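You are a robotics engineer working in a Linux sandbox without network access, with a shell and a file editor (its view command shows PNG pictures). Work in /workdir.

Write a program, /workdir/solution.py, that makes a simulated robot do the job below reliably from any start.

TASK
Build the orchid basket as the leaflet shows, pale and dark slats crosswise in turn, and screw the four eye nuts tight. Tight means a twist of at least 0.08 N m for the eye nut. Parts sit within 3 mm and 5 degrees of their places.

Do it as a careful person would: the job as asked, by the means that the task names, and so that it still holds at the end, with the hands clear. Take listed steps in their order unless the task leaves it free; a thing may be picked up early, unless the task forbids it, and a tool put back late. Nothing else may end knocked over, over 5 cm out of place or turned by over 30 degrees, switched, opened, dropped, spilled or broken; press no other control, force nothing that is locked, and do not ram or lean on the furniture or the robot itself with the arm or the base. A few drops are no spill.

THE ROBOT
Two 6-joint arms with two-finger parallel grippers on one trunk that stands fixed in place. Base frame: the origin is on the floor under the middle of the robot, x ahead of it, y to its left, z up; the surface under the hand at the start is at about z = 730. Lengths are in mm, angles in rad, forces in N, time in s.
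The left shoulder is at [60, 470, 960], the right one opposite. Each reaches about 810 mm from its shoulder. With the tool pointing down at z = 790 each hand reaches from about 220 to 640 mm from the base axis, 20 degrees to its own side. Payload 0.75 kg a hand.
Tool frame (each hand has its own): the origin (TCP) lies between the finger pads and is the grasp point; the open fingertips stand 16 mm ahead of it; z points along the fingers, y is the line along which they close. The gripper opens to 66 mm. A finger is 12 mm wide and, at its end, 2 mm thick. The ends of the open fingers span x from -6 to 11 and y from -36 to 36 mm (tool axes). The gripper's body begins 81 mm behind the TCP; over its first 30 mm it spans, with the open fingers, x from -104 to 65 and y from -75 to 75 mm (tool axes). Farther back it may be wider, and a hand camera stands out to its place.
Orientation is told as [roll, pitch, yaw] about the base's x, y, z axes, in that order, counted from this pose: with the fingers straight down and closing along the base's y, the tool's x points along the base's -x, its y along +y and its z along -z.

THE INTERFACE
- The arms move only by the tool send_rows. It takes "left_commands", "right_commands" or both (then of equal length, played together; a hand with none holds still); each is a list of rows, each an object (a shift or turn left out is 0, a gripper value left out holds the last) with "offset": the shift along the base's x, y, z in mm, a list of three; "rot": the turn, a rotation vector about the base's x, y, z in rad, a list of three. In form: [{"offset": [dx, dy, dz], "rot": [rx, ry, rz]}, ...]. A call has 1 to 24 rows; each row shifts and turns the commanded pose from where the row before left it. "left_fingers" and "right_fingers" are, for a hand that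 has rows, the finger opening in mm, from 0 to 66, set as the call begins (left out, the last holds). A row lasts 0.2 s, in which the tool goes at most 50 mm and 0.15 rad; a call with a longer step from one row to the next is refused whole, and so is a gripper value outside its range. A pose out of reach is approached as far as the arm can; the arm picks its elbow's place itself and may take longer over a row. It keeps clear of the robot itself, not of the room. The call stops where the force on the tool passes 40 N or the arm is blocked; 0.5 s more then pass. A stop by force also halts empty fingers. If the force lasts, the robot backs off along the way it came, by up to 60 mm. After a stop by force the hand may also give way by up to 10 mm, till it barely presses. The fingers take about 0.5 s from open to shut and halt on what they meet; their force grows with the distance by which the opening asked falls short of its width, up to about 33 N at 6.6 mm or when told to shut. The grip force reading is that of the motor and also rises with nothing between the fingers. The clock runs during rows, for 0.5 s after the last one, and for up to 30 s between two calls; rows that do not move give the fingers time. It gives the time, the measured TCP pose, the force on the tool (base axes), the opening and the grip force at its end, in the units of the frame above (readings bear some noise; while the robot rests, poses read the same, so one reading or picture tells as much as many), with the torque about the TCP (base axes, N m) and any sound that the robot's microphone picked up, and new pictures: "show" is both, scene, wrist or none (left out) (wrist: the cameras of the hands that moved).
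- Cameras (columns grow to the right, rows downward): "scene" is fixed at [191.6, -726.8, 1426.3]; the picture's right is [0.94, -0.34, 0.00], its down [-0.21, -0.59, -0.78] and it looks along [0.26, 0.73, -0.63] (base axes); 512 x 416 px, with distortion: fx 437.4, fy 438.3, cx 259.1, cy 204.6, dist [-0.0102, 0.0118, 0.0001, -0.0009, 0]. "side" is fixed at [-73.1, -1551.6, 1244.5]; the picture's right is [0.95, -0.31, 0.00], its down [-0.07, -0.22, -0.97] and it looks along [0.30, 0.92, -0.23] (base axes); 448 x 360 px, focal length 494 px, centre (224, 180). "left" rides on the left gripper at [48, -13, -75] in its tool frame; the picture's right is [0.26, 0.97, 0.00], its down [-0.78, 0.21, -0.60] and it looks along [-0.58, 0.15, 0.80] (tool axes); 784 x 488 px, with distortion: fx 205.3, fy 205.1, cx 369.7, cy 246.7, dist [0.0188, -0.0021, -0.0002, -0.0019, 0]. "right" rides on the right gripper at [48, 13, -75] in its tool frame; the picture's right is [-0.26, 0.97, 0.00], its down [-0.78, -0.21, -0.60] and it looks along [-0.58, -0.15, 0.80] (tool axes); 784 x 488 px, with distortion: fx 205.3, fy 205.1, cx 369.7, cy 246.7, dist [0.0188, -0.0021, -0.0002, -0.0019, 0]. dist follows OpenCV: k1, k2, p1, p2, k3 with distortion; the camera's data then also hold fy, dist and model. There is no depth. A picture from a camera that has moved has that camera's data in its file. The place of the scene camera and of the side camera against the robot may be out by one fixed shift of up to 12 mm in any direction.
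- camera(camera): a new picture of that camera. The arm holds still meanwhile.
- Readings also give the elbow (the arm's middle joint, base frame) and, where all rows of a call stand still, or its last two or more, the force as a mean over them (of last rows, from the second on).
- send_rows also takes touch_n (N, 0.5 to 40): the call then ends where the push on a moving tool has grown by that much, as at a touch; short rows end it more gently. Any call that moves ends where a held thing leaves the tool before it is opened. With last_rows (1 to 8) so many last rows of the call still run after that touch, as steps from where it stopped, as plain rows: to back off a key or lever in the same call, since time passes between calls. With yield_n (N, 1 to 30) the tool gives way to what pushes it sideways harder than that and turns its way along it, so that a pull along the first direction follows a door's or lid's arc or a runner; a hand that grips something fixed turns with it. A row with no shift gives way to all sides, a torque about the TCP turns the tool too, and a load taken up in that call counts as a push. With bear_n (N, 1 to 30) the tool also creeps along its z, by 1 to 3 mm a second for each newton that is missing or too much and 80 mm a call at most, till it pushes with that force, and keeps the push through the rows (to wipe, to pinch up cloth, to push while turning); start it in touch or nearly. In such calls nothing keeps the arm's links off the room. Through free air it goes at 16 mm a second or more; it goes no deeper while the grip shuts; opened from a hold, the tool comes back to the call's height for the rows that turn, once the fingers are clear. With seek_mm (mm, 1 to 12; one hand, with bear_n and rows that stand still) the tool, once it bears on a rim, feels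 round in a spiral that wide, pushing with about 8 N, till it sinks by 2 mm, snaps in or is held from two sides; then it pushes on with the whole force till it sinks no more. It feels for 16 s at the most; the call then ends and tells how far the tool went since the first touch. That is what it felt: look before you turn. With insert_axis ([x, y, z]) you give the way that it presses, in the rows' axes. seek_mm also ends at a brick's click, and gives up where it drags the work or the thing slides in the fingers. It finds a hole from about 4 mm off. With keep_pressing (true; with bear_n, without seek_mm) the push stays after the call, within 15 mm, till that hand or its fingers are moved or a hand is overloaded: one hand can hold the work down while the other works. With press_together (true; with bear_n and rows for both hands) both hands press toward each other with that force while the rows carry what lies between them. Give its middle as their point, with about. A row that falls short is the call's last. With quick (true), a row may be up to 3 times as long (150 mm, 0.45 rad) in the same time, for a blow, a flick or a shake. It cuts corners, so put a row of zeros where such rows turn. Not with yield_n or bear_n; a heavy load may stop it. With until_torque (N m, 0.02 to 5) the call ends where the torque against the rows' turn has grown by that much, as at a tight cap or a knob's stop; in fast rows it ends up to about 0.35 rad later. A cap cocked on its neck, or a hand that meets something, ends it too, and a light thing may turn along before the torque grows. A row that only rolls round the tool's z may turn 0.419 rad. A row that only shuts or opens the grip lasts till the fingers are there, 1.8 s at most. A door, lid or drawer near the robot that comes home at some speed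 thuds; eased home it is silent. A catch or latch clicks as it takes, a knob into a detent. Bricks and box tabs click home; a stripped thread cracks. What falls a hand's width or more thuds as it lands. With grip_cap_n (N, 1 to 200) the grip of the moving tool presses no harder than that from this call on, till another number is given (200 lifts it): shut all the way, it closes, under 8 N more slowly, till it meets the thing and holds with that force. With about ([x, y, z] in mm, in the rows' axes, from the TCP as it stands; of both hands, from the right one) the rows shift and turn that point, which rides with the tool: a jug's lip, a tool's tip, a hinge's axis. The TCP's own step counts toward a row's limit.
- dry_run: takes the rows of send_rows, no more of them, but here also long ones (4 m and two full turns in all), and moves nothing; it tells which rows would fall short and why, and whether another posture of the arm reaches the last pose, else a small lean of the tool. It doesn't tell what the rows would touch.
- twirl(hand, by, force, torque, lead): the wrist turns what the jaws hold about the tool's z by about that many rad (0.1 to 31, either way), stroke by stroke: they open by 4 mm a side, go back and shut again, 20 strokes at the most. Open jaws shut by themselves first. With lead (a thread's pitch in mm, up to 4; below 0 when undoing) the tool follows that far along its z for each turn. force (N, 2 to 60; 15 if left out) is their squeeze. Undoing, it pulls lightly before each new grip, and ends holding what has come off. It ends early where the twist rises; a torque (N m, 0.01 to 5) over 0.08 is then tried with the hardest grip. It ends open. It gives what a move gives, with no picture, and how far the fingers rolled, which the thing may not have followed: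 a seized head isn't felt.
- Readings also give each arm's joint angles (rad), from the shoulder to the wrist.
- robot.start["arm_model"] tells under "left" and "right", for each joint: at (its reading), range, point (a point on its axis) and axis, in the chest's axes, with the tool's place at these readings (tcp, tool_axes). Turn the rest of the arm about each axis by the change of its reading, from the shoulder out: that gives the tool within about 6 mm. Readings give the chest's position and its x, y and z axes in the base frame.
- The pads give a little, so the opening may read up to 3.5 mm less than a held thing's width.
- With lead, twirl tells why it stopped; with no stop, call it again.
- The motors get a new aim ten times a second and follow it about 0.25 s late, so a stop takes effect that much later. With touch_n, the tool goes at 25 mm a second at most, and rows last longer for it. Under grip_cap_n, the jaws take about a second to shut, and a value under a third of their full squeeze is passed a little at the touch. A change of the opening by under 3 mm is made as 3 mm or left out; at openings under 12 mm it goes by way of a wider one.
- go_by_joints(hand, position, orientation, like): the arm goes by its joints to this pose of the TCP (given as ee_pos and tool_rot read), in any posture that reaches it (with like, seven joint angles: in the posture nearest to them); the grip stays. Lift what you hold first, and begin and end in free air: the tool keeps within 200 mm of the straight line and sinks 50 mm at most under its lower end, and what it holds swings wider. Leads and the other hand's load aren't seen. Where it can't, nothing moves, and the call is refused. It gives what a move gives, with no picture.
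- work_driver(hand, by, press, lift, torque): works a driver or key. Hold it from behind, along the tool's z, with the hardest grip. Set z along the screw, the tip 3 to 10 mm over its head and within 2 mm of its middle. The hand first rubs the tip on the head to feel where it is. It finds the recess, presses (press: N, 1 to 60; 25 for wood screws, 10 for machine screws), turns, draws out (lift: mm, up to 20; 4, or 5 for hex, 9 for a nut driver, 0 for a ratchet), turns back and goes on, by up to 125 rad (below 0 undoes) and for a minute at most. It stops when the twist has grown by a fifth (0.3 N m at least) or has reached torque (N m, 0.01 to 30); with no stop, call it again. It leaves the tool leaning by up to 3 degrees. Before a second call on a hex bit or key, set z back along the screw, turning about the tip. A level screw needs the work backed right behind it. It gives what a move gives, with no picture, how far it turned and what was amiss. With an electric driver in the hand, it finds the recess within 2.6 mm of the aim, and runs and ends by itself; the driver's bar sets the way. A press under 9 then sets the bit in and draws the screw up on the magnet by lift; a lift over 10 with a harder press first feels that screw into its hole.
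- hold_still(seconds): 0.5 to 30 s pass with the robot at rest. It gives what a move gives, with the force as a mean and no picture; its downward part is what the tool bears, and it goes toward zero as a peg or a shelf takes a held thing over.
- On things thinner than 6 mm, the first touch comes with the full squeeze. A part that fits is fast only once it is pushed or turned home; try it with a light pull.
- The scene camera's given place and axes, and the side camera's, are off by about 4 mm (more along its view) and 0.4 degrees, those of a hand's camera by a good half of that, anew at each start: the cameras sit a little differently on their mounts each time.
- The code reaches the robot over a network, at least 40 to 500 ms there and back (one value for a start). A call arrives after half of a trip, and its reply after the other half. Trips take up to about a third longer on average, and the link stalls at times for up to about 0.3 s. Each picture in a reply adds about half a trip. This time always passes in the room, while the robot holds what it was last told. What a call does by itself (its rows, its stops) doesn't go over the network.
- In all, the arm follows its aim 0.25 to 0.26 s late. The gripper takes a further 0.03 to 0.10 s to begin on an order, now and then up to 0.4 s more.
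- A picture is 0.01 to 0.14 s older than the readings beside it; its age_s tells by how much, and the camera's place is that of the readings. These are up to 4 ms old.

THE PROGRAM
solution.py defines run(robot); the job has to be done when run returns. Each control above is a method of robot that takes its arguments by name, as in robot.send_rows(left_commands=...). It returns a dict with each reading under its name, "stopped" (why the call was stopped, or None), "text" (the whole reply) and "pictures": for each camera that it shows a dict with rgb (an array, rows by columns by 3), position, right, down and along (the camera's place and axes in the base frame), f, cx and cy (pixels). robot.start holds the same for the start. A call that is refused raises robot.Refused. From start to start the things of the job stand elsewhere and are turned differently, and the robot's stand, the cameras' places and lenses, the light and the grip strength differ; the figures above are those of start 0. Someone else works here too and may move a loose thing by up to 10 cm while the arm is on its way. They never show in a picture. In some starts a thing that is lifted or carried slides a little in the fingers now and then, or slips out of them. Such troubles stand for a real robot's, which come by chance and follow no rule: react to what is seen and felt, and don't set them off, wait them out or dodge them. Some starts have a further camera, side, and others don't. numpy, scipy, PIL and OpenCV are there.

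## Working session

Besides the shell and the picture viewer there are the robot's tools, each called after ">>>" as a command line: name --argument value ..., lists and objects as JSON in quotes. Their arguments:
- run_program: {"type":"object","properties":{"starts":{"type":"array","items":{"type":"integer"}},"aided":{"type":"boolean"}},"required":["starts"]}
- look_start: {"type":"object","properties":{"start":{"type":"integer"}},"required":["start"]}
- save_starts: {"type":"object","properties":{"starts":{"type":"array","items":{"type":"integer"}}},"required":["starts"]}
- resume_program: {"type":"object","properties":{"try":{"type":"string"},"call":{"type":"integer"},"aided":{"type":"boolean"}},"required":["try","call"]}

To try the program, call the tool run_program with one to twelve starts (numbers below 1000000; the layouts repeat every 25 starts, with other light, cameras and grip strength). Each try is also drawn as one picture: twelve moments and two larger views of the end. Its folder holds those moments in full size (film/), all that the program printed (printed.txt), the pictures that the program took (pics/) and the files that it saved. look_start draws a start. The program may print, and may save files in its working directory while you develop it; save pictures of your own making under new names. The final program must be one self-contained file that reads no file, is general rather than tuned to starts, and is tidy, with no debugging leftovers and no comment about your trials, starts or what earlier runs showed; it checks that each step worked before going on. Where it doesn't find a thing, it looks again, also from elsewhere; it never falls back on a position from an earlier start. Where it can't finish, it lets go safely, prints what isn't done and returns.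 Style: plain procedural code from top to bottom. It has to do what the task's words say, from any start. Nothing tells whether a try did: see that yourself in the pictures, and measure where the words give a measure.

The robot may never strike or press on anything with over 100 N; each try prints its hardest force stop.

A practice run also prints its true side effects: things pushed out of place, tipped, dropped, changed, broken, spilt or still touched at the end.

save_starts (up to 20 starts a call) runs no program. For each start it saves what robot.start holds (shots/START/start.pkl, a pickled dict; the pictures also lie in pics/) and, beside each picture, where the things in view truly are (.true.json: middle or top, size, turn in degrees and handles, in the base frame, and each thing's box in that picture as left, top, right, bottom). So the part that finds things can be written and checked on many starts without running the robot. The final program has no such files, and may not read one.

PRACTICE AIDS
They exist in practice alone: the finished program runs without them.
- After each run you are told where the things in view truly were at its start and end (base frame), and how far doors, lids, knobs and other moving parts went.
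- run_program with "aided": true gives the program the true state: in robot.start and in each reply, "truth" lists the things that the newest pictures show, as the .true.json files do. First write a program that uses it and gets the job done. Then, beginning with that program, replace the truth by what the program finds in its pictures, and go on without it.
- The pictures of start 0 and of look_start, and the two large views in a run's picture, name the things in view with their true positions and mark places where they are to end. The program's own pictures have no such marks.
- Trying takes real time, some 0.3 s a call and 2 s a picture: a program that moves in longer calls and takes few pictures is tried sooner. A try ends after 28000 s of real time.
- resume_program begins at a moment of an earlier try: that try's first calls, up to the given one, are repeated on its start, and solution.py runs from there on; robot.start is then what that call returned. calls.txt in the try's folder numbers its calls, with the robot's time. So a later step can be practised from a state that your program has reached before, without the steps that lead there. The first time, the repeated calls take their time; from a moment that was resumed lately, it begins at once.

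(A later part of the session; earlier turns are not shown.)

View /tmp/a.png

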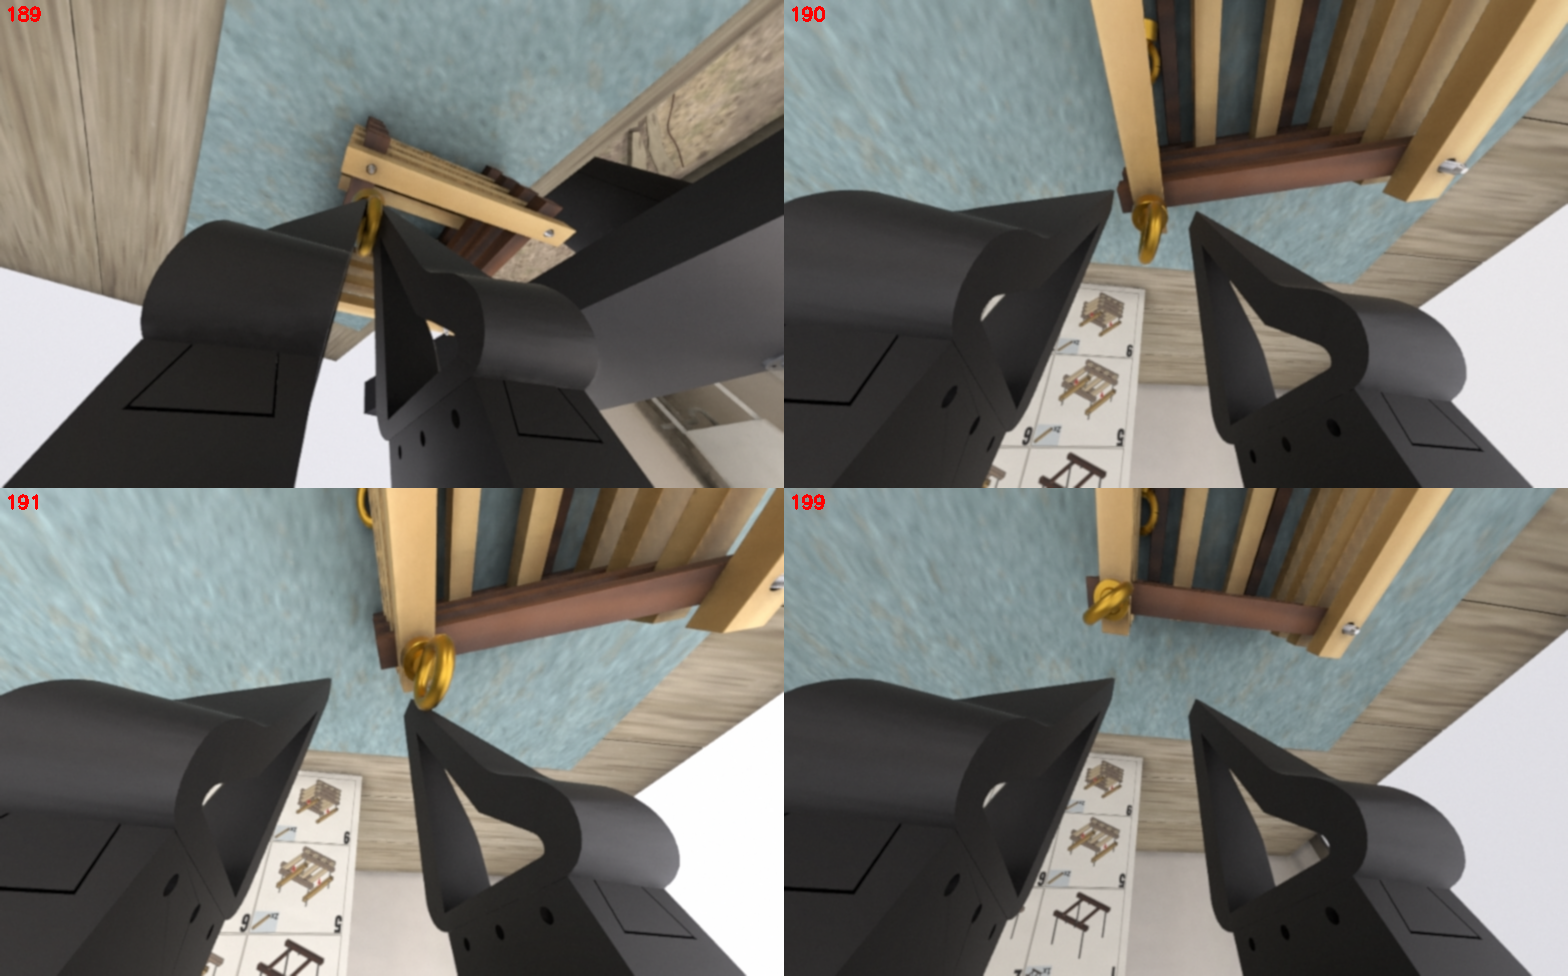

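```bash
cd /workdir; wc -l src/*.py; cat src/p0_debug.py; cat src/p1_core.py
```

```text
   30 src/p0_debug.py
  119 src/p1_core.py
  131 src/p1b_move.py
  140 src/p2_cal.py
  354 src/p3_see.py
  277 src/p4_plan.py
  302 src/p5_act.py
  102 src/p6_job.py
 1455 total
import pickle as _pk, time as _time, builtins as _bi
_log = []


def print(*a, **k):
    if not hasattr(W, 'robot'):
        return None if getattr(W, 'quiet', 0) else _bi.print(*a, **k)
    if not _log:
        _log.append(open('log.txt', 'w'))
    _bi.print(*a, file=_log[0], flush=True)
    if isinstance(a[0], str) and a[0].startswith(('Not done', 'Done')):
        _bi.print(*a)


def keep(hand, tag=''):
    W.shots += 1
    picture = dict(W.reply['pictures'][hand])
    picture['rgb'] = cv2.imencode('.png', np.ascontiguousarray(picture['rgb']))[1]
    _pk.dump(dict(h=hand, pic=picture, st={k: v for k, v in W.reply.items() if k not in ('pictures', 'text')},
                  errors=W.errors, call=W.calls, state={k: v for k, v in vars(W).items() if k not in ('robot', 'reply', 'errors', 'quiet', 'cloud')}), open('v%03d.pkl' % W.shots, 'wb'))
    print('[v%03d call %d t=%.0f cpu=%.0f]' % (W.shots, W.calls, W.reply['time_s'], _time.process_time()))


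def F(h):
    return np.array(W.reply[h + '_force']), np.array(W.reply[h + '_torque']), W.reply[h + '_grip_width'], W.reply[h + '_finger_force']


def rel(A, B):
    D = inv(B) @ A
    return np.r_[D[:3, 3], turn_of(D) * 1000]
"""Builds the orchid basket and screws its four eye nuts tight.

Both hand cameras survey the mat, and its texture serves to calibrate the arms.
The base is set where the left hand reaches all of it; the right hand passes the
far parts over. Lengths are in mm, angles in rad, poses are 4 x 4 matrices.
"""
from itertools import islice
from types import SimpleNamespace

import cv2
import numpy as np
from scipy.optimize import least_squares
from scipy.spatial import cKDTree
from scipy.spatial.transform import Rotation

HANDS = ('left', 'right')
SHOULDER = {'left': np.array([60., 470, 960]), 'right': np.array([60., -470, 960])}
JOINT_SIGN = {'left': np.array([-1, 1, 1, -1, 1, -1]), 'right': np.ones(6)}
UPPER_ARM, FOREARM, HAND, ELBOW_BEND = 305.94, 300., 200., 0.1974
DOWN = np.diag([-1., 1, -1, 1])
MAT_Z = 739.

W = SimpleNamespace()


class Trouble(Exception):
    """A step did not work."""


# ---------------------------------------------------------------- geometry

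def rot(x=0., y=0., z=0.):
    T = np.eye(4)
    T[:3, :3] = cv2.Rodrigues(np.array([x, y, z], float))[0]
    return T


def shift(x=0., y=0., z=0.):
    T = np.eye(4)
    T[:3, 3] = x, y, z
    return T


def lying(x, y, z, yaw):
    return shift(x, y, z) @ rot(z=yaw)


def inv(T):
    out = np.eye(4)
    out[:3, :3] = T[:3, :3].T
    out[:3, 3] = -T[:3, :3].T @ T[:3, 3]
    return out


def apply(T, points):
    return np.asarray(points, float) @ T[:3, :3].T + T[:3, 3]


def turn_of(T):
    return Rotation.from_matrix(T[:3, :3]).as_rotvec()


def yaw_of(T):
    return np.arctan2(T[1, 0], T[0, 0])


def wrap(angle, period=2 * np.pi):
    return (angle + period / 2) % period - period / 2


def norm(v):
    return np.linalg.norm(v, axis=-1)


# ---------------------------------------------------------------- arm model

def forward(hand, q):
    return (shift(*SHOULDER[hand]) @ rot(z=q[0]) @ rot(y=q[1] + ELBOW_BEND) @ shift(z=UPPER_ARM)
            @ rot(y=q[2] - ELBOW_BEND) @ shift(z=FOREARM) @ rot(z=q[3]) @ rot(y=q[4]) @ rot(z=q[5])
            @ shift(z=HAND))


def inverse(hand, T):
    wrist = T[:3, 3] - HAND * T[:3, 2] - SHOULDER[hand]
    d = min(norm(wrist), UPPER_ARM + FOREARM - 0.1)
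    heading = np.arctan2(wrist[1], wrist[0])
    lift = (np.arctan2(np.hypot(wrist[0], wrist[1]), wrist[2]) - ELBOW_BEND
            - np.arccos((UPPER_ARM ** 2 + d * d - FOREARM ** 2) / (2 * UPPER_ARM * d)))
    elbow = ELBOW_BEND + np.arccos((d * d - UPPER_ARM ** 2 - FOREARM ** 2) / (2 * UPPER_ARM * FOREARM))
    rest = rot(y=-lift - elbow) @ rot(z=-heading) @ T
    roll = wrap(np.arctan2(rest[1, 2], rest[0, 2]), np.pi)
    rest = rot(z=-roll) @ rest
    return np.array([heading, lift, elbow, roll, np.arctan2(rest[0, 2], rest[2, 2]),
                     np.arctan2(rest[1, 0], rest[1, 1])])


def read_pose(hand):
    T = shift(*W.reply[hand + '_ee_pos'])
    T[:3, :3] = Rotation.from_euler('xyz', W.reply[hand + '_tool_rot']).as_matrix() @ DOWN[:3, :3]
    return T


def read_joints(hand):
    return np.delete(W.reply[hand + '_joint angles'], 2) * JOINT_SIGN[hand]


def correction(hand, q, errors):
    """Takes a pose as read to the true one; errors are six joint offsets and a shift."""
    return shift(*errors[6:9]) @ forward(hand, q + errors[:6]) @ inv(forward(hand, q))


def tool(hand):
    return correction(hand, read_joints(hand), W.errors[hand]) @ read_pose(hand)


def joints_for(hand, T):
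    """The joint readings at which the tool truly stands at T."""
    errors = W.errors[hand]
    return inverse(hand, shift(*-errors[6:9]) @ T) - errors[:6]
```

```bash
cd /workdir; cat src/p1b_move.py src/p2_cal.py
```

```text
# ---------------------------------------------------------------- moving

STRETCH = 587.
FRICTION = np.array([0.003, 0.021, 0.006, 0.003, 0.005, 0.003])
RUN_UP = np.array([0.01, -0.045, -0.02, -0.015, 0.05, 0.02])


def hand_pose(x, y, z, yaw=0., lean=0.):
    """Fingers down, the camera's side facing away from yaw; a lean swings the fingertips toward yaw."""
    return lying(x, y, z, yaw) @ rot(y=-lean) @ DOWN


def reachable(hand, T, spare=0.):
    wrist = T[:3, 3] - HAND * T[:3, 2] - SHOULDER[hand]
    if norm(wrist) > STRETCH - 2 * spare or norm(wrist[:2]) < 170 + 2 * spare:
        return False
    q, spare = joints_for(hand, T), 0.01 * spare
    return q[1] < 1.2 - spare and abs(q[3]) < 1.35 - spare and 0.3 + spare < q[4] < 2.1 - spare and abs(q[5]) < 2.97 - spare


def send(hand, path, fingers=None, **options):
    """Plays commanded poses, one a row; tells whether all were played."""
    if fingers is not None:
        options[hand + '_fingers'] = float(fingers)
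    show = options.pop('show', None)
    for first in range(0, len(path), 24):
        rows = []
        for T in path[first:first + 24]:
            last, W.command[hand] = W.command[hand], T
            rows.append({'offset': (T[:3, 3] - last[:3, 3]).tolist(), 'rot': turn_of(T @ inv(last)).tolist()})
        if show and first + 24 >= len(path):
            options['show'] = show
        W.reply = W.robot.send_rows(**{hand + '_commands': rows}, **options)
        W.calls += 1  #D
        if W.reply['stopped']:
            print('STOP', W.calls, W.reply['stopped'])  #D
            W.command[hand] = read_pose(hand)
            return False
    return True


def between(hand, start, end, speed):
    """Poses along the straight line, eased at both ends, with the wrist rolling within its range."""
    rolls = [inverse(hand, T)[5] for T in (start, end)]
    a, b = (T @ rot(z=-roll) for T, roll in zip((start, end), rolls))
    swing, way = turn_of(b @ inv(a)), end[:3, 3] - start[:3, 3]
    count = int(max(norm(way) / speed, (norm(swing) + abs(rolls[1] - rolls[0])) / 0.12) * 1.2) + 1
    pace = np.minimum(np.minimum(np.arange(count) + 0.6, np.arange(count)[::-1] + 0.6) / min(2.5, 0.15 * count + 0.5), 1)
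    path = []
    for share in np.cumsum(pace) / pace.sum():
        T = rot(*swing * share) @ a @ rot(z=rolls[0] + (rolls[1] - rolls[0]) * share)
        T[:3, 3] = start[:3, 3] + way * share
        path.append(T)
    return path


def sag(q):
    """How far gravity pulls the joints off their command."""
    forearm = np.sin(q[1] + q[2])
    return np.array([0, 0.024 * np.sin(q[1] + ELBOW_BEND) + 0.011 * forearm, 0.008 * forearm, 0, 0, 0])


def go(hand, *poses, speed=40, rest=1, **options):
    """Moves the tool through these true poses, with the joints' friction allowed for."""
    path, now = [], read_joints(hand)
    for T in poses:
        q = joints_for(hand, T)
        W.lag[hand] = np.clip(W.lag[hand] + q - now, -FRICTION, FRICTION)
        path += between(hand, path[-1] if path else W.command[hand], forward(hand, q - sag(q) + W.lag[hand]), speed)
        now = q
    if not send(hand, path + path[-1:] * rest, **options):
        raise Trouble('the hand met something')
    print('  go', hand, T[:3, 3], q, tool(hand)[:3, 3] - T[:3, 3])  #D


def hop(hand, q):
    """A short move by the joints to these commanded angles, which repeats far better than rows do."""
    T = forward(hand, q)
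    angles = Rotation.from_matrix(T[:3, :3] @ DOWN[:3, :3]).as_euler('xyz')
    try:
        W.reply = W.robot.go_by_joints(hand=hand, position=T[:3, 3].tolist(), orientation=angles.tolist(),
                                       like=np.insert(q * JOINT_SIGN[hand], 2, 0).tolist())
    except W.robot.Refused:
        print('hop refused')  #D
        return send(hand, between(hand, W.command[hand], T, 10) + [T])
    W.calls += 1  #D
    if W.reply['stopped']: print('STOP hop', W.calls, W.reply['stopped'])  #D
    W.command[hand] = read_pose(hand) if W.reply['stopped'] else T
    return not W.reply['stopped']


def step_to(hand, T, detour=0):
    """A short move on from where the tool has settled."""
    q = joints_for(hand, T)
    W.lag[hand] = -FRICTION * np.sign(RUN_UP)
    if not hop(hand, q - sag(q) + W.lag[hand] + W.trim[hand] + detour):
        raise Trouble('the hand met something')


def settle(hand, T, tolerance, points=((0, 0, 0),)):
    """Brings these points of the tool over their places at T, always by the same run-up from above."""
    for attempt in range(7):
        step_to(hand, T, RUN_UP)
        step_to(hand, T)
        gap = apply(tool(hand), points) - apply(T, points)
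        error = inverse(hand, read_pose(hand)) - joints_for(hand, T)
        print('  settle', gap.ravel(), error * 1000)  #D
        if np.abs(gap).max() > 9:
            raise Trouble('the hand is held off its place')
        if norm(gap[:, :2]).max() < tolerance * (1 + 0.2 * attempt) and np.abs(gap[:, 2]).max() < 1 + tolerance:
            break
        W.trim[hand] = np.clip(W.trim[hand] - error * (0.6 if attempt else 0.9), -0.03, 0.03)


def set_fingers(hand, width, **options):
    send(hand, [W.command[hand]] * 2, fingers=width, **options)
    return W.reply[hand + '_grip_width']


def look(hand, *poses, **options):
    """Goes through the poses, comes to rest and takes a picture."""
    if poses:
        go(hand, *poses, rest=4, show='wrist', **options)
    if not poses or hand not in (W.reply.get('pictures') or {}):
        send(hand, [W.command[hand]] * 2, show='wrist')
    if W.held and W.held.hand == hand:
        W.held.thing.pose = tool(hand) @ W.held.grip
    keep(hand)  #D
    return make_view(hand, W.reply['pictures'][hand], read_joints(hand))


# ---------------------------------------------------------------- pictures

def make_view(hand, picture, joints):
    image = cv2.GaussianBlur(picture['rgb'].astype(np.float32), (0, 0), 0.6)
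    log = np.log(cv2.GaussianBlur(image, (0, 0), 0.6) + 4)
    red, yellow = log[..., 0] - log[..., 1], log[..., 1] - log[..., 2]
    bluish = (red[:200] < -0.06) & (yellow[:200] < 0.13) & (image[:200, :, 1] > 75)
    if bluish.sum() > 15000:
        W.cast[hand] = np.median(red[:200][bluish]) + 0.15, np.median(yellow[:200][bluish]) + 0.05
    red, yellow = red - W.cast[hand][0], yellow - W.cast[hand][1]
    black = (image.max(2) < 120) & (np.abs(red) < 0.09) & (np.abs(yellow) < 0.14)
    black = cv2.morphologyEx(black.astype(np.uint8), cv2.MORPH_OPEN, np.ones((5, 5), np.uint8))
    black[:165] = 0
    labels = cv2.connectedComponents(black)[1]
    fingers = np.isin(labels, labels[-8][labels[-8] > 0]).astype(np.uint8)
    u, _, vt = np.linalg.svd(np.array([picture['right'], picture['down'], picture['along']], float).T)
    told = shift(*picture['position'])
    told[:3, :3] = u @ vt
    view = SimpleNamespace(
        hand=hand, image=image, red=red, yellow=yellow, told=told, joints=joints,
        free=1. - cv2.dilate(fingers, np.ones((9, 9), np.uint8)).astype(np.float32),
        K=np.array([[picture['f'], 0, picture['cx']], [0, picture.get('fy', picture['f']), picture['cy']], [0, 0, 1]]),
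        dist=np.array(picture.get('dist', np.zeros(5)), float))
    view.pose = camera_pose(view, W.errors[hand])
    return view


def camera_pose(view, errors):
    return correction(view.hand, view.joints, errors) @ view.told @ shift(*errors[9:12]) @ rot(*errors[12:15])


def project(view, points):
    p = apply(inv(view.pose), points)
    depth = np.maximum(p[..., 2], 1e-3)
    x, y = p[..., 0] / depth, p[..., 1] / depth
    k1, k2, p1, p2, k3 = view.dist
    r = np.minimum(x * x + y * y, 7)
    gain = 1 + r * (k1 + r * (k2 + r * k3))
    u = view.K[0, 0] * (x * gain + 2 * p1 * x * y + p2 * (r + 2 * x * x)) + view.K[0, 2]
    v = view.K[1, 1] * (y * gain + p1 * (r + 2 * y * y) + 2 * p2 * x * y) + view.K[1, 2]
    return np.clip(np.stack([u, v], -1), -9e3, 9e3)


def sample(image, pixels):
    """The image's values at these pixels, zero outside it."""
    flat = pixels.astype(np.float32).reshape(len(pixels), -1, 2)
    return cv2.remap(image, flat[..., 0], flat[..., 1], cv2.INTER_LINEAR).reshape(pixels.shape[:-1] + image.shape[2:])


MAP_CORNER, MAP_SIZE = np.array([120., -560]), (620, 1240)


def map_points(z, cell=1.):
    x, y = np.meshgrid(np.arange(0, MAP_SIZE[0], cell), np.arange(0, MAP_SIZE[1], cell), indexing='ij')
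    return np.stack([x + MAP_CORNER[0], y + MAP_CORNER[1], np.full(x.shape, z)], -1)


def slant(view, points):
    """Tangent of the angle between the plumb line and the camera's ray to each point."""
    ray = points - view.pose[:3, 3]
    return norm(ray[..., :2]) / -ray[..., 2]


def is_mat(view):
    return ((view.red < -0.07) & (view.red + view.yellow < -0.1) & (view.yellow > -0.22)).astype(np.float32)


# ---------------------------------------------------------------- calibration

def mat_texture(view, cell, margin):
    """The mat as seen from above, and where it is bare for this margin around."""
    points = map_points(MAT_Z, cell)
    pixels = project(view, points)
    seen = (sample(view.free, pixels) > 0.99) & (slant(view, points) < 1.3)
    if margin:
        bare = cv2.morphologyEx(sample(is_mat(view), pixels), cv2.MORPH_CLOSE, np.ones((3, 3), np.uint8)) > 0.5
        seen &= cv2.erode(bare.astype(np.uint8), np.ones((margin, margin), np.uint8)) > 0
    grey = np.log(sample(view.image, pixels).sum(2) + 10)
    weight = seen.astype(np.float32)
    fine, coarse = (cv2.GaussianBlur(grey * weight, (0, 0), s) / (cv2.GaussianBlur(weight, (0, 0), s) + 1e-4)
                    for s in (1., 7.))
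    return (fine - coarse) * weight, weight


def match_textures(first, second, half, reach):
    """Pairs of map cells that show the same patch."""
    (a, seen_a), (b, seen_b) = first, second
    both = cv2.blur(seen_a * seen_b, (2 * half + 1,) * 2)
    wide, pairs = half + reach, []
    for i in range(wide, a.shape[0] - wide, half):
        for j in range(wide, a.shape[1] - wide, half):
            if both[i, j] < 0.85:
                continue
            score = cv2.matchTemplate(b[i - wide:i + wide + 1, j - wide:j + wide + 1],
                                      a[i - half:i + half + 1, j - half:j + half + 1], cv2.TM_CCORR_NORMED)
            _, best, _, (n, m) = cv2.minMaxLoc(score)
            if best > 0.55 and 0 < m < 2 * reach and 0 < n < 2 * reach:
                peak = [0.5 * (s[0] - s[2]) / (s[0] - 2 * s[1] + s[2] - 1e-9)
                        for s in (score[m - 1:m + 2, n], score[m, n - 1:n + 2])]
                pairs.append([[i, j], [i + m - reach + peak[0], j + n - reach + peak[1]]])
    return np.array(pairs, float).reshape(-1, 2, 2)


def calibrate(views):
    """Fits both arms' errors so that all views show the mat in the same place; gives the misfit."""
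    spread = np.tile([0.012] * 3 + [0.05] * 3 + [5.] * 3 + [2.5] * 3 + [0.005] * 3, 2)
    for cell, half, reach, margin, mixed in ((2, 14, 22, 0, False), (2, 10, 8, 3, False), (2, 12, 14, 3, True),
                                             (1, 14, 4, 9, True)):
        textures = [mat_texture(view, cell, margin) for view in views]
        owners, rays = [], []
        for i, first in enumerate(views):
            for j, second in enumerate(views[:i]):
                if mixed or first.hand == second.hand:
                    pairs = match_textures(textures[i], textures[j], half, reach)
                    points = np.dstack([pairs * cell + MAP_CORNER, np.full((len(pairs), 2), MAT_Z)])
                    rays.append(np.stack([apply(inv(first.pose), points[:, 0]), apply(inv(second.pose), points[:, 1])], 1))
                    owners += [(i, j)] * len(pairs)
        if len(owners) < 60:
            return np.inf
        rays, owners = np.concatenate(rays), np.array(owners)

        def misfit(x, scale):
            errors = dict(zip(HANDS, (x * spread).reshape(2, -1)))
            poses = np.array([camera_pose(view, errors[view.hand]) for view in views])[owners]
            ways, eyes = np.einsum('nkij,nkj->nki', poses[..., :3, :3], rays), poses[..., :3, 3]
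            spots = eyes[..., :2] + ways[..., :2] * (MAT_Z - eyes[..., 2:]) / ways[..., 2:]
            gaps = (spots[:, 0] - spots[:, 1]).ravel() / scale
            return np.r_[np.sign(gaps) * np.sqrt(np.log1p(gaps ** 2)), x]

        x = np.concatenate([W.errors[hand] for hand in HANDS]) / spread
        for scale in (cell * reach / 4, cell * reach / 10):
            x = least_squares(misfit, x, args=(scale,), max_nfev=15).x
        W.errors = dict(zip(HANDS, (x * spread).reshape(2, -1)))
        for view in views:
            view.pose = camera_pose(view, W.errors[view.hand])
        left = np.median(np.abs(misfit(x, 1.)[:-30]))
        print('cal', len(rays), left)  #D
    return left
```

```bash
cd /workdir; cat src/p3_see.py
```

```text
# ---------------------------------------------------------------- the parts

MAT = np.array([167., 428])
SLAT = np.array([90., 8, 7])
HOLE, HOLE_RADIUS, PIN_TOP, ROD_TOP = 72., 3., 22., 119.
TIE = np.array([6., 64, 3])
COLLAR_RADIUS, COLLAR_HEIGHT, RING_CENTRE, RING_RADIUS, RING_WIRE = 8.1, 10., 21., 10.5, 2.9
NUT_DROOP = np.arctan2(COLLAR_RADIUS - RING_WIRE, RING_CENTRE + RING_RADIUS - COLLAR_HEIGHT)


def block(kind, pose, half=SLAT, holes=True):
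    return SimpleNamespace(kind=kind, pose=pose, half=half, holes=holes)


def moved(T, blocks):
    return [block(b.kind, T @ b.pose, b.half, b.holes) for b in blocks]


BASE = ([block('dark', shift(0, y, 7), holes=False) for y in (-HOLE, HOLE)]
        + [block('dark', shift(x, 0, TIE[2]), TIE, False) for x in (-48, 48)])
LAYERS = [[block('pale', lying(x, 0, 21, np.pi / 2)) for x in (-24, 24)]] + [
    [block('dark', shift(0, side, 21 + 14 * n)) if n % 2 else block('pale', lying(side, 0, 21 + 14 * n, np.pi / 2))
     for side in (-HOLE, HOLE)] for n in range(7)]
SEATS = sum(LAYERS, [])
RODS = np.array([[x, y, 0] for x in (-HOLE, HOLE) for y in (-HOLE, HOLE)])


def nut_beads():
    """The eye nut as balls (x, y, z, radius): origin under its collar, ring in the x-z plane."""
    a = np.linspace(0, 2 * np.pi, 40, endpoint=False)
    c, s, one = np.cos(a), np.sin(a), np.ones(40)
    ring = np.c_[RING_RADIUS * c, 0 * c, RING_CENTRE + RING_RADIUS * s, RING_WIRE * one]
    rims = [np.c_[(COLLAR_RADIUS - 1.5) * c, (COLLAR_RADIUS - 1.5) * s, z * one, 1.5 * one]
            for z in (1.5, COLLAR_HEIGHT - 1.5)]
    core = np.c_[(COLLAR_RADIUS - 4.5) * c, (COLLAR_RADIUS - 4.5) * s, COLLAR_HEIGHT / 2 * one, 4.5 * one][::3]
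    return np.concatenate([ring, core] + rims)


def nut_lying(x, y, yaw):
    """The collar's open end is at x, y; the ring lies toward yaw."""
    return (lying(x, y, MAT_Z + COLLAR_RADIUS * np.cos(NUT_DROOP) + COLLAR_HEIGHT * np.sin(NUT_DROOP), yaw)
            @ rot(y=np.pi / 2 + NUT_DROOP) @ rot(z=np.pi / 2))


def standing(nut_pose):
    return nut_pose[2, 2] > 0.9


def basket():
    return moved(W.base, BASE + W.built)


def loose_slats(but=None):
    return [block(t.kind, t.pose) for t in W.things if t.kind != 'nut' and t is not but]


# ---------------------------------------------------------------- fitting parts to pictures

def share_of(view, kind):
    """How far each pixel has the colour of this kind of thing, from 0 to 1."""
    def ramp(value, low, high):
        return np.clip((value - low) / (high - low), 0, 1)

    dark = ramp(view.red - 0.75 * view.yellow, 0.02, 0.1) * ramp(view.red, 0.05, 0.13)
    brass = ramp(view.yellow - 1.6 * view.red, 0.15, 0.27) * ramp(view.yellow, 0.12, 0.42) * ramp(view.image[..., 2], 165, 135)
    pale = ramp(view.yellow, 0.13, 0.21) * (1 - dark) * (1 - brass)
    return {'dark': dark, 'nut': brass, 'pale': pale}[kind]


def cast_rays(eye, ways, blocks):
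    """For each ray the kind of the first block that it meets, and after how many times its length."""
    nearest, kinds = np.full(len(ways), np.inf), np.full(len(ways), 'none')
    for b in blocks:
        start, local = apply(inv(b.pose), eye), ways @ b.pose[:3, :3] + 1e-12
        one, other = (-b.half - start) / local, (b.half - start) / local
        enter, leave = np.minimum(one, other).max(1), np.maximum(one, other).min(1)
        hit = (enter < leave) & (enter > 0) & (enter < nearest)
        nearest[hit], kinds[hit] = enter[hit], b.kind
    return kinds, nearest


def outline(b, eye):
    """Points on the block's edges as seen from the eye: where, the edge's way, a way into the block, and the sort.

    Sort 0 is the outline, 1 the rim of a hole, 2 the crease between the top and a side."""
    seen_from, found = apply(inv(b.pose), eye), []
    upward = np.abs(b.pose[2, :3]).argmax()
    for axis in range(3):
        i, j = (axis + 1) % 3, (axis + 2) % 3
        along = np.linspace(2.5 - b.half[axis], b.half[axis] - 2.5, max(2, int(b.half[axis] / 2.5)) + 2 * (axis == 1))
        for si, sj in ((-1, -1), (-1, 1), (1, -1), (1, 1)):
            faces = int(si * seen_from[i] > b.half[i]) + int(sj * seen_from[j] > b.half[j])
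            rows = np.zeros((len(along), 10))
            rows[:, [i, j, 3 + axis, 6 + i, 6 + j]] = si * b.half[i], sj * b.half[j], 1, -si, -sj
            rows[:, axis] = along
            if faces == 1:
                found.append(rows)
            elif faces == 2 and axis != upward:
                other = i + j - upward
                rows[:, [6 + upward, 9]] = 0, 2
                if (abs(seen_from[other]) - b.half[other]) > 0.25 * abs(seen_from[upward]):
                    found.append(rows)
    if b.holes:
        a = np.arange(16) * np.pi / 8
        out, face = np.c_[np.cos(a), np.sin(a), 0 * a], np.sign(seen_from[2]) * b.half[2]
        found += [np.c_[out * HOLE_RADIUS + [x, 0, face], -out[:, 1], out[:, 0], 0 * a, out, 1 + 0 * a] for x in (-HOLE, HOLE)]
    rows = np.concatenate(found)
    return apply(b.pose, rows[:, :3]), rows[:, 3:6] @ b.pose[:3, :3].T, rows[:, 6:9] @ b.pose[:3, :3].T, rows[:, 9]


def visible_edges(view, blocks, others):
    """Edge points of the blocks that the picture should show, each with the colour mix that drops across it."""
    eye = view.pose[:3, 3]
    outlines = [outline(b, eye) for b in blocks]
    points, along, inward, sort = (np.concatenate(x) for x in zip(*outlines))
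    kinds = np.concatenate([[b.kind] * len(o[0]) for b, o in zip(blocks, outlines)])
    pixels, ray = project(view, points), points - eye
    out = np.cross(along, ray)
    out *= (-np.sign((out * inward).sum(1)) / (norm(out) + 1e-9))[:, None]
    out /= (norm(project(view, points + 0.1 * out) - pixels) * 10 + 1e-9)[:, None]
    height, width = view.free.shape
    good = ((sample(view.free, pixels) > 0.99) & (norm(ray) < 430) & (ray @ view.pose[:3, 2] > 15)
            & (np.abs(pixels - [width / 2, height / 2]) < [width / 2 - 5, height / 2 - 5]).all(1))
    points, along, sort, kinds, ray, out = (x[good] for x in (points, along, sort, kinds, ray, out))
    scene = blocks + others
    good = cast_rays(eye, ray, scene)[1] > 1 - 1 / norm(ray)
    inner, near, far = (cast_rays(eye, ray + step * out, scene)[0] for step in (-2.5, 0.5, 2.5))
    good &= (inner == kinds) & (near == far) & ((near == kinds) == (sort > 0)) | (sort == 1)
    mixes = np.array([[1, 0, -0.8], [1, 0, 0], [0, -0.5, -0.5], [0, 1, 0]])
    mix = mixes[np.select([sort == 1, sort == 2, kinds == 'dark', near == 'dark'], [0, 1, 2, 3], 0)]
    return SimpleNamespace(points=points[good], along=along[good], out=out[good], mix=mix[good],
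                           hole=sort[good] == 1, crease=sort[good] == 2)


def seek_edges(view, edges, motion, reach):
    """Looks across each outline point, moved so, for the real edge; gives it, the way out, and whether it is there."""
    points = apply(motion, edges.points)
    pixels = project(view, points)
    along = project(view, points + 0.2 * edges.along) - pixels
    along /= norm(along)[:, None] + 1e-9
    out = np.c_[-along[:, 1], along[:, 0]]
    out *= np.sign(((project(view, points + edges.out) - pixels) * out).sum(1))[:, None]
    steps = np.arange(-reach - 2, reach + 2.1, 0.5)
    line = pixels[:, None] + steps[:, None] * out[:, None]
    sideways = (along * ~edges.hole[:, None])[:, None]
    profile = (sum(sample(view.image, line + k * sideways) for k in (-1.5, 0, 1.5)) / 3 * edges.mix[:, None]).sum(2)
    drop, steps = profile[:, :-4] - profile[:, 4:], steps[2:-2]
    peak = (drop[:, 1:-1] >= drop[:, :-2]) & (drop[:, 1:-1] >= drop[:, 2:])
    k = (drop[:, 1:-1] * peak * np.exp(-0.8 * (steps[1:-1] / reach) ** 2)).argmax(1) + 1
    before, top, after = (drop[np.arange(len(k)), k + d] for d in (-1, 0, 1))
    offset = steps[k] + np.clip(0.25 * (before - after) / np.minimum(before - 2 * top + after, -1e-6), -0.5, 0.5)
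    found = pixels + out * offset[:, None]
    there = (top > 7) & (top >= before) & (top >= after) & (sample(view.free, found + 2 * out) > 0.5)
    return found, out, there, offset


def nudged(T, x):
    """T shifted by x[:3] and turned by x[3:], both in its own axes."""
    return T @ shift(*x[:3]) @ rot(*x[3:])


ON_MAT = np.array([20, 20, 0.1, 0.001, 0.001, 0.2])


def fit_blocks(views, T, blocks, others, spread=ON_MAT, reaches=(8, 5, 3, 2, 2)):
    """Moves the blocks as one from pose T onto the pictures' edges.

    Gives the pose and the shares of the outline and of the holes' rims that are met."""
    x = np.zeros(6)
    for step, reach in enumerate(reaches):
        now = nudged(T, x * spread)
        if step in (0, len(reaches) - 2):
            drawn, all_edges = now, [(view, visible_edges(view, moved(now, blocks), others)) for view in views]
        data, hits, holes = [], [], []
        for view, edges in all_edges:
            if len(edges.points):
                found, out, there, offset = seek_edges(view, edges, now @ inv(drawn), reach)
                hits += list((there & (np.abs(offset) < 1))[~edges.crease])
                holes += list((there & (np.abs(offset) < 1.3))[edges.hole])
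                there &= ~(edges.hole | edges.crease) | (reach <= 5)
                data.append((view, apply(inv(drawn), edges.points[there]), found[there], out[there]))
        if sum(len(d[1]) for d in data) < 12:
            return T, 0., 0.
        scale = max(0.5, reach / 4)

        def misfit(x):
            pose = nudged(T, x * spread)
            gaps = np.concatenate([((project(view, apply(pose, points)) - found) * out).sum(1)
                                   for view, points, found, out in data]) / scale
            return np.r_[np.sign(gaps) * np.sqrt(np.log1p(gaps ** 2)), x]

        x = least_squares(misfit, x, max_nfev=8).x
    return nudged(T, x * spread), np.mean(hits), np.mean(holes or 0)


def nut_patch(view, T, others, size=30):
    """The rays around a nut at T that nothing hides, and how much brass each shows."""
    eye, centre = view.pose[:3, 3], apply(T, [0, 0, 20])
    ahead = (centre - eye) / norm(centre - eye)
    across = np.cross(ahead, view.pose[:3, 1])
    across /= norm(across)
    a, b = (g.reshape(-1, 1) for g in np.meshgrid(*[np.arange(-size, size + 0.1, size / 30)] * 2))
    points = (centre + a * across + b * np.cross(ahead, across))[np.hypot(a, b)[:, 0] <= size]
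    pixels, ways = project(view, points), points - eye
    clear = (sample(view.free, pixels) > 0.99) & (cast_rays(eye, ways, others)[1] > 1) & (ahead @ view.pose[:3, 2] > 0.2)
    return eye, (ways / norm(ways)[:, None])[clear], sample(share_of(view, 'nut'), pixels)[clear]


def nut_cover(T, eye, ways, blur):
    """How far a nut at T covers each ray."""
    beads = nut_beads()
    centres = apply(T, beads[:, :3]) - eye
    gap = (np.sqrt(np.maximum((centres ** 2).sum(1) - (ways @ centres.T) ** 2, 0)) - beads[:, 3]).min(1)
    return 0.5 - 0.5 * np.tanh(gap / blur)


def fit_nut(patches, T, spread, blurs=(2., 0.7), axes=np.eye(4)):
    """Moves a nut from pose T onto the brass, as far as it is free along these axes; gives the pose and their overlap."""
    brass = np.concatenate([patch[2] for patch in patches])
    if brass.sum() < 30:
        return T, 0.
    centre = axes.copy()
    centre[:3, 3] = apply(T, [0, 0, 18])

    def pose(x):
        return nudged(centre, x * spread) @ inv(centre) @ T

    def cover(x, blur):
        return np.concatenate([nut_cover(pose(x), eye, ways, blur) for eye, ways, _ in patches])

    x = np.zeros(6)
    for blur in blurs:
        x = least_squares(lambda x: np.r_[cover(x, blur) - brass, x], x, max_nfev=8).x
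    drawn = cover(x, blurs[-1])
    return pose(x), np.minimum(drawn, brass).sum() / np.maximum(drawn, brass).sum()


NUT_ON_MAT = np.array([10, 10, 0.3, 0.01, 0.01, 1.])


def find_nut(views, x, y, others):
    """The pose of a nut that lies or stands near x, y, and how well it fits."""
    spot = np.array([x, y, MAT_Z + 8])
    patches = [nut_patch(view, shift(x, y, MAT_Z - 8), others, 36) for view in sorted(views, key=lambda v: norm(v.pose[:3, 3] - spot))]
    patches = [patch for patch in patches if len(patch[1]) > 2000][:3]
    if not patches:
        return shift(*spot), 0.
    rough = [(eye, ways[::5], brass[::5]) for eye, ways, brass in patches]
    yaws = np.arange(6) * np.pi / 3
    guesses = [nut_lying(x - 19 * np.cos(a), y - 19 * np.sin(a), a) for a in yaws] + [lying(x, y, MAT_Z, a) for a in yaws[:3]]
    best = max((fit_nut(rough, T, NUT_ON_MAT, (3., 1.)) for T in guesses), key=lambda fit: fit[1])
    return fit_nut(patches, best[0], NUT_ON_MAT, (0.7,))


# ---------------------------------------------------------------- finding parts

def top_view(views, kind, top, bottom, hidden_by=()):
    """A map, in cells of 2 mm, of where this colour fills the heights from bottom to top."""
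    total, weights = 0, 0.01
    upper, lower = map_points(top, 2), map_points(bottom, 2)
    for view in views:
        share, high, low = share_of(view, kind), project(view, upper), project(view, lower)
        weight = (sample(view.free, high) * sample(view.free, low) > 0.99) * np.exp(-2 * slant(view, upper) ** 2)
        seen = weight > 0.02
        weight[seen] *= cast_rays(view.pose[:3, 3], upper[seen] - view.pose[:3, 3], hidden_by)[1] > 1
        total, weights = total + np.minimum(sample(share, high), sample(share, low)) * weight * seen, weights + weight * seen
    return (total / weights).astype(np.float32)


def matches(chart, blocks, least):
    """Places (x, y, yaw) where the map shows these blocks' footprint, best first."""
    cells = np.moveaxis(np.mgrid[-130:131:2, -130:131:2, :1][..., 0], 0, -1)
    best, turned = np.zeros(chart.shape), np.zeros(chart.shape)
    for yaw in np.arange(90) * np.pi / 90:
        gap = np.min([(np.abs(apply(inv(rot(z=yaw) @ b.pose), cells))[..., :2] - b.half[:2]).max(-1) for b in blocks], 0)
        inside, around = gap < -1, (gap > 1.5) & (gap < 6)
        score = cv2.filter2D(chart, -1, (inside / inside.sum() - around / around.sum()).astype(np.float32))
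        turned[score > best] = yaw
        best = np.maximum(best, score)
    peaks = np.argwhere((best > least) & (best == cv2.dilate(best, np.ones((7, 7)))))
    return [(*(2 * p + MAP_CORNER), turned[tuple(p)]) for p in sorted(peaks, key=lambda p: -best[tuple(p)])]


def nearest_views(views, T, count=5):
    def worth(view):
        points = apply(T, [[-80, 0, 0], [0, 0, 0], [80, 0, 0]])
        return (sample(view.free, project(view, points)) / norm(points - view.pose[:3, 3]) ** 2).sum()
    return sorted(views, key=worth)[-count:]


def overlaps(T, blocks):
    """Tells whether most of a slat at T lies within these blocks."""
    points = apply(T, np.outer(np.linspace(-85, 85, 18), [1, 0, 0]))
    inside = sum((np.abs(apply(inv(b.pose), points)) < b.half + 3).all(1) for b in blocks)
    return np.mean(inside > 0) > 0.15


def find_basket(views):
    """Sets W.base from the topmost whole layer's footprint."""
    level = [b for b in BASE + W.built[:len(W.built) // 2 * 2]]
    top = max(b.pose[2, 3] for b in level)
    level = BASE if top < 10 else [b for b in level if b.pose[2, 3] == top]
    chart = top_view(views, level[0].kind, MAT_Z + top + 6, MAT_Z + top - 5)
    fits = []
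    for x, y, yaw in matches(chart, level, 0.3)[:4]:
        for T in (lying(x, y, MAT_Z, yaw), lying(x, y, MAT_Z, yaw + np.pi))[:1 + len(W.built) % 2]:
            fits.append(fit_blocks(nearest_views(views, T), T, BASE + W.built, []))
    T, met, _ = max(fits, key=lambda fit: fit[1], default=(None, 0, None))
    print('basket', [round(f[1], 2) for f in fits])  #D
    if met < 0.62:
        raise Trouble('the base is not to be seen')
    W.base = T


def find_things(views):
    """Sets W.things to the loose slats and nuts in these views."""
    W.things, built = [], basket()
    for kind in ('pale', 'dark'):
        chart = top_view(views, kind, MAT_Z + 13, MAT_Z + 2, built[4:])
        for x, y, yaw in matches(chart, [block(kind, shift())], 0.35):
            T = lying(x, y, MAT_Z + SLAT[2], yaw)
            if not overlaps(T, built + loose_slats()):
                T, met, _ = fit_blocks(nearest_views(views, T), T, [block(kind, shift())], built + loose_slats(), reaches=(5, 3, 2, 2))
                print(kind, T[:3, 3], round(np.degrees(yaw_of(T)), 1), round(met, 2))  #D
                if met > 0.45 and not overlaps(T, built + loose_slats()):
                    W.things.append(SimpleNamespace(kind=kind, pose=T))
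    chart = cv2.GaussianBlur(top_view(views, 'nut', MAT_Z + 8, MAT_Z + 8, built[4:]), (0, 0), 6)
    for peak in np.argwhere((chart > 0.12) & (chart == cv2.dilate(chart, np.ones((15, 15))))):
        T, met = find_nut(views, *(2 * peak + MAP_CORNER), built + loose_slats())
        print('nut', T[:3, 3], T[:3, 2], round(met, 2), chart[tuple(peak)])  #D
        if met > 0.4 and all(norm(t.pose[:3, 3] - T[:3, 3]) > 8 for t in W.things):
            W.things.append(SimpleNamespace(kind='nut', pose=T))


def find_mat(views):
    """Sets W.mat to the pose at which the mat's outline takes in the most of its colour."""
    points, total, weights = map_points(MAT_Z, 2), 0, 0.01
    for view in views:
        pixels = project(view, points)
        weight = (sample(view.free, pixels) > 0.99) * np.exp(-2 * slant(view, points) ** 2)
        total, weights = total + sample(is_mat(view), pixels) * weight, weights + weight
    cells, middles, best = points[total / weights > 0.5], np.arange(-200, 700), 0
    for yaw in np.arange(-0.2, 0.2, 0.004):
        turned, middle = apply(rot(z=-yaw), cells)[:, :2], []
        for row, half in zip(np.sort(turned, 0).T, MAT):
            counts = np.searchsorted(row, middles + half) - np.searchsorted(row, middles - half)
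            middle.append(middles[counts.argmax()])
        count = (np.abs(turned - middle) < MAT).all(1).sum()
        if count > best:
            best, W.mat = count, rot(z=yaw) @ shift(*middle, MAT_Z)
    if best < 15000:
        raise Trouble('the mat is not to be seen')
```

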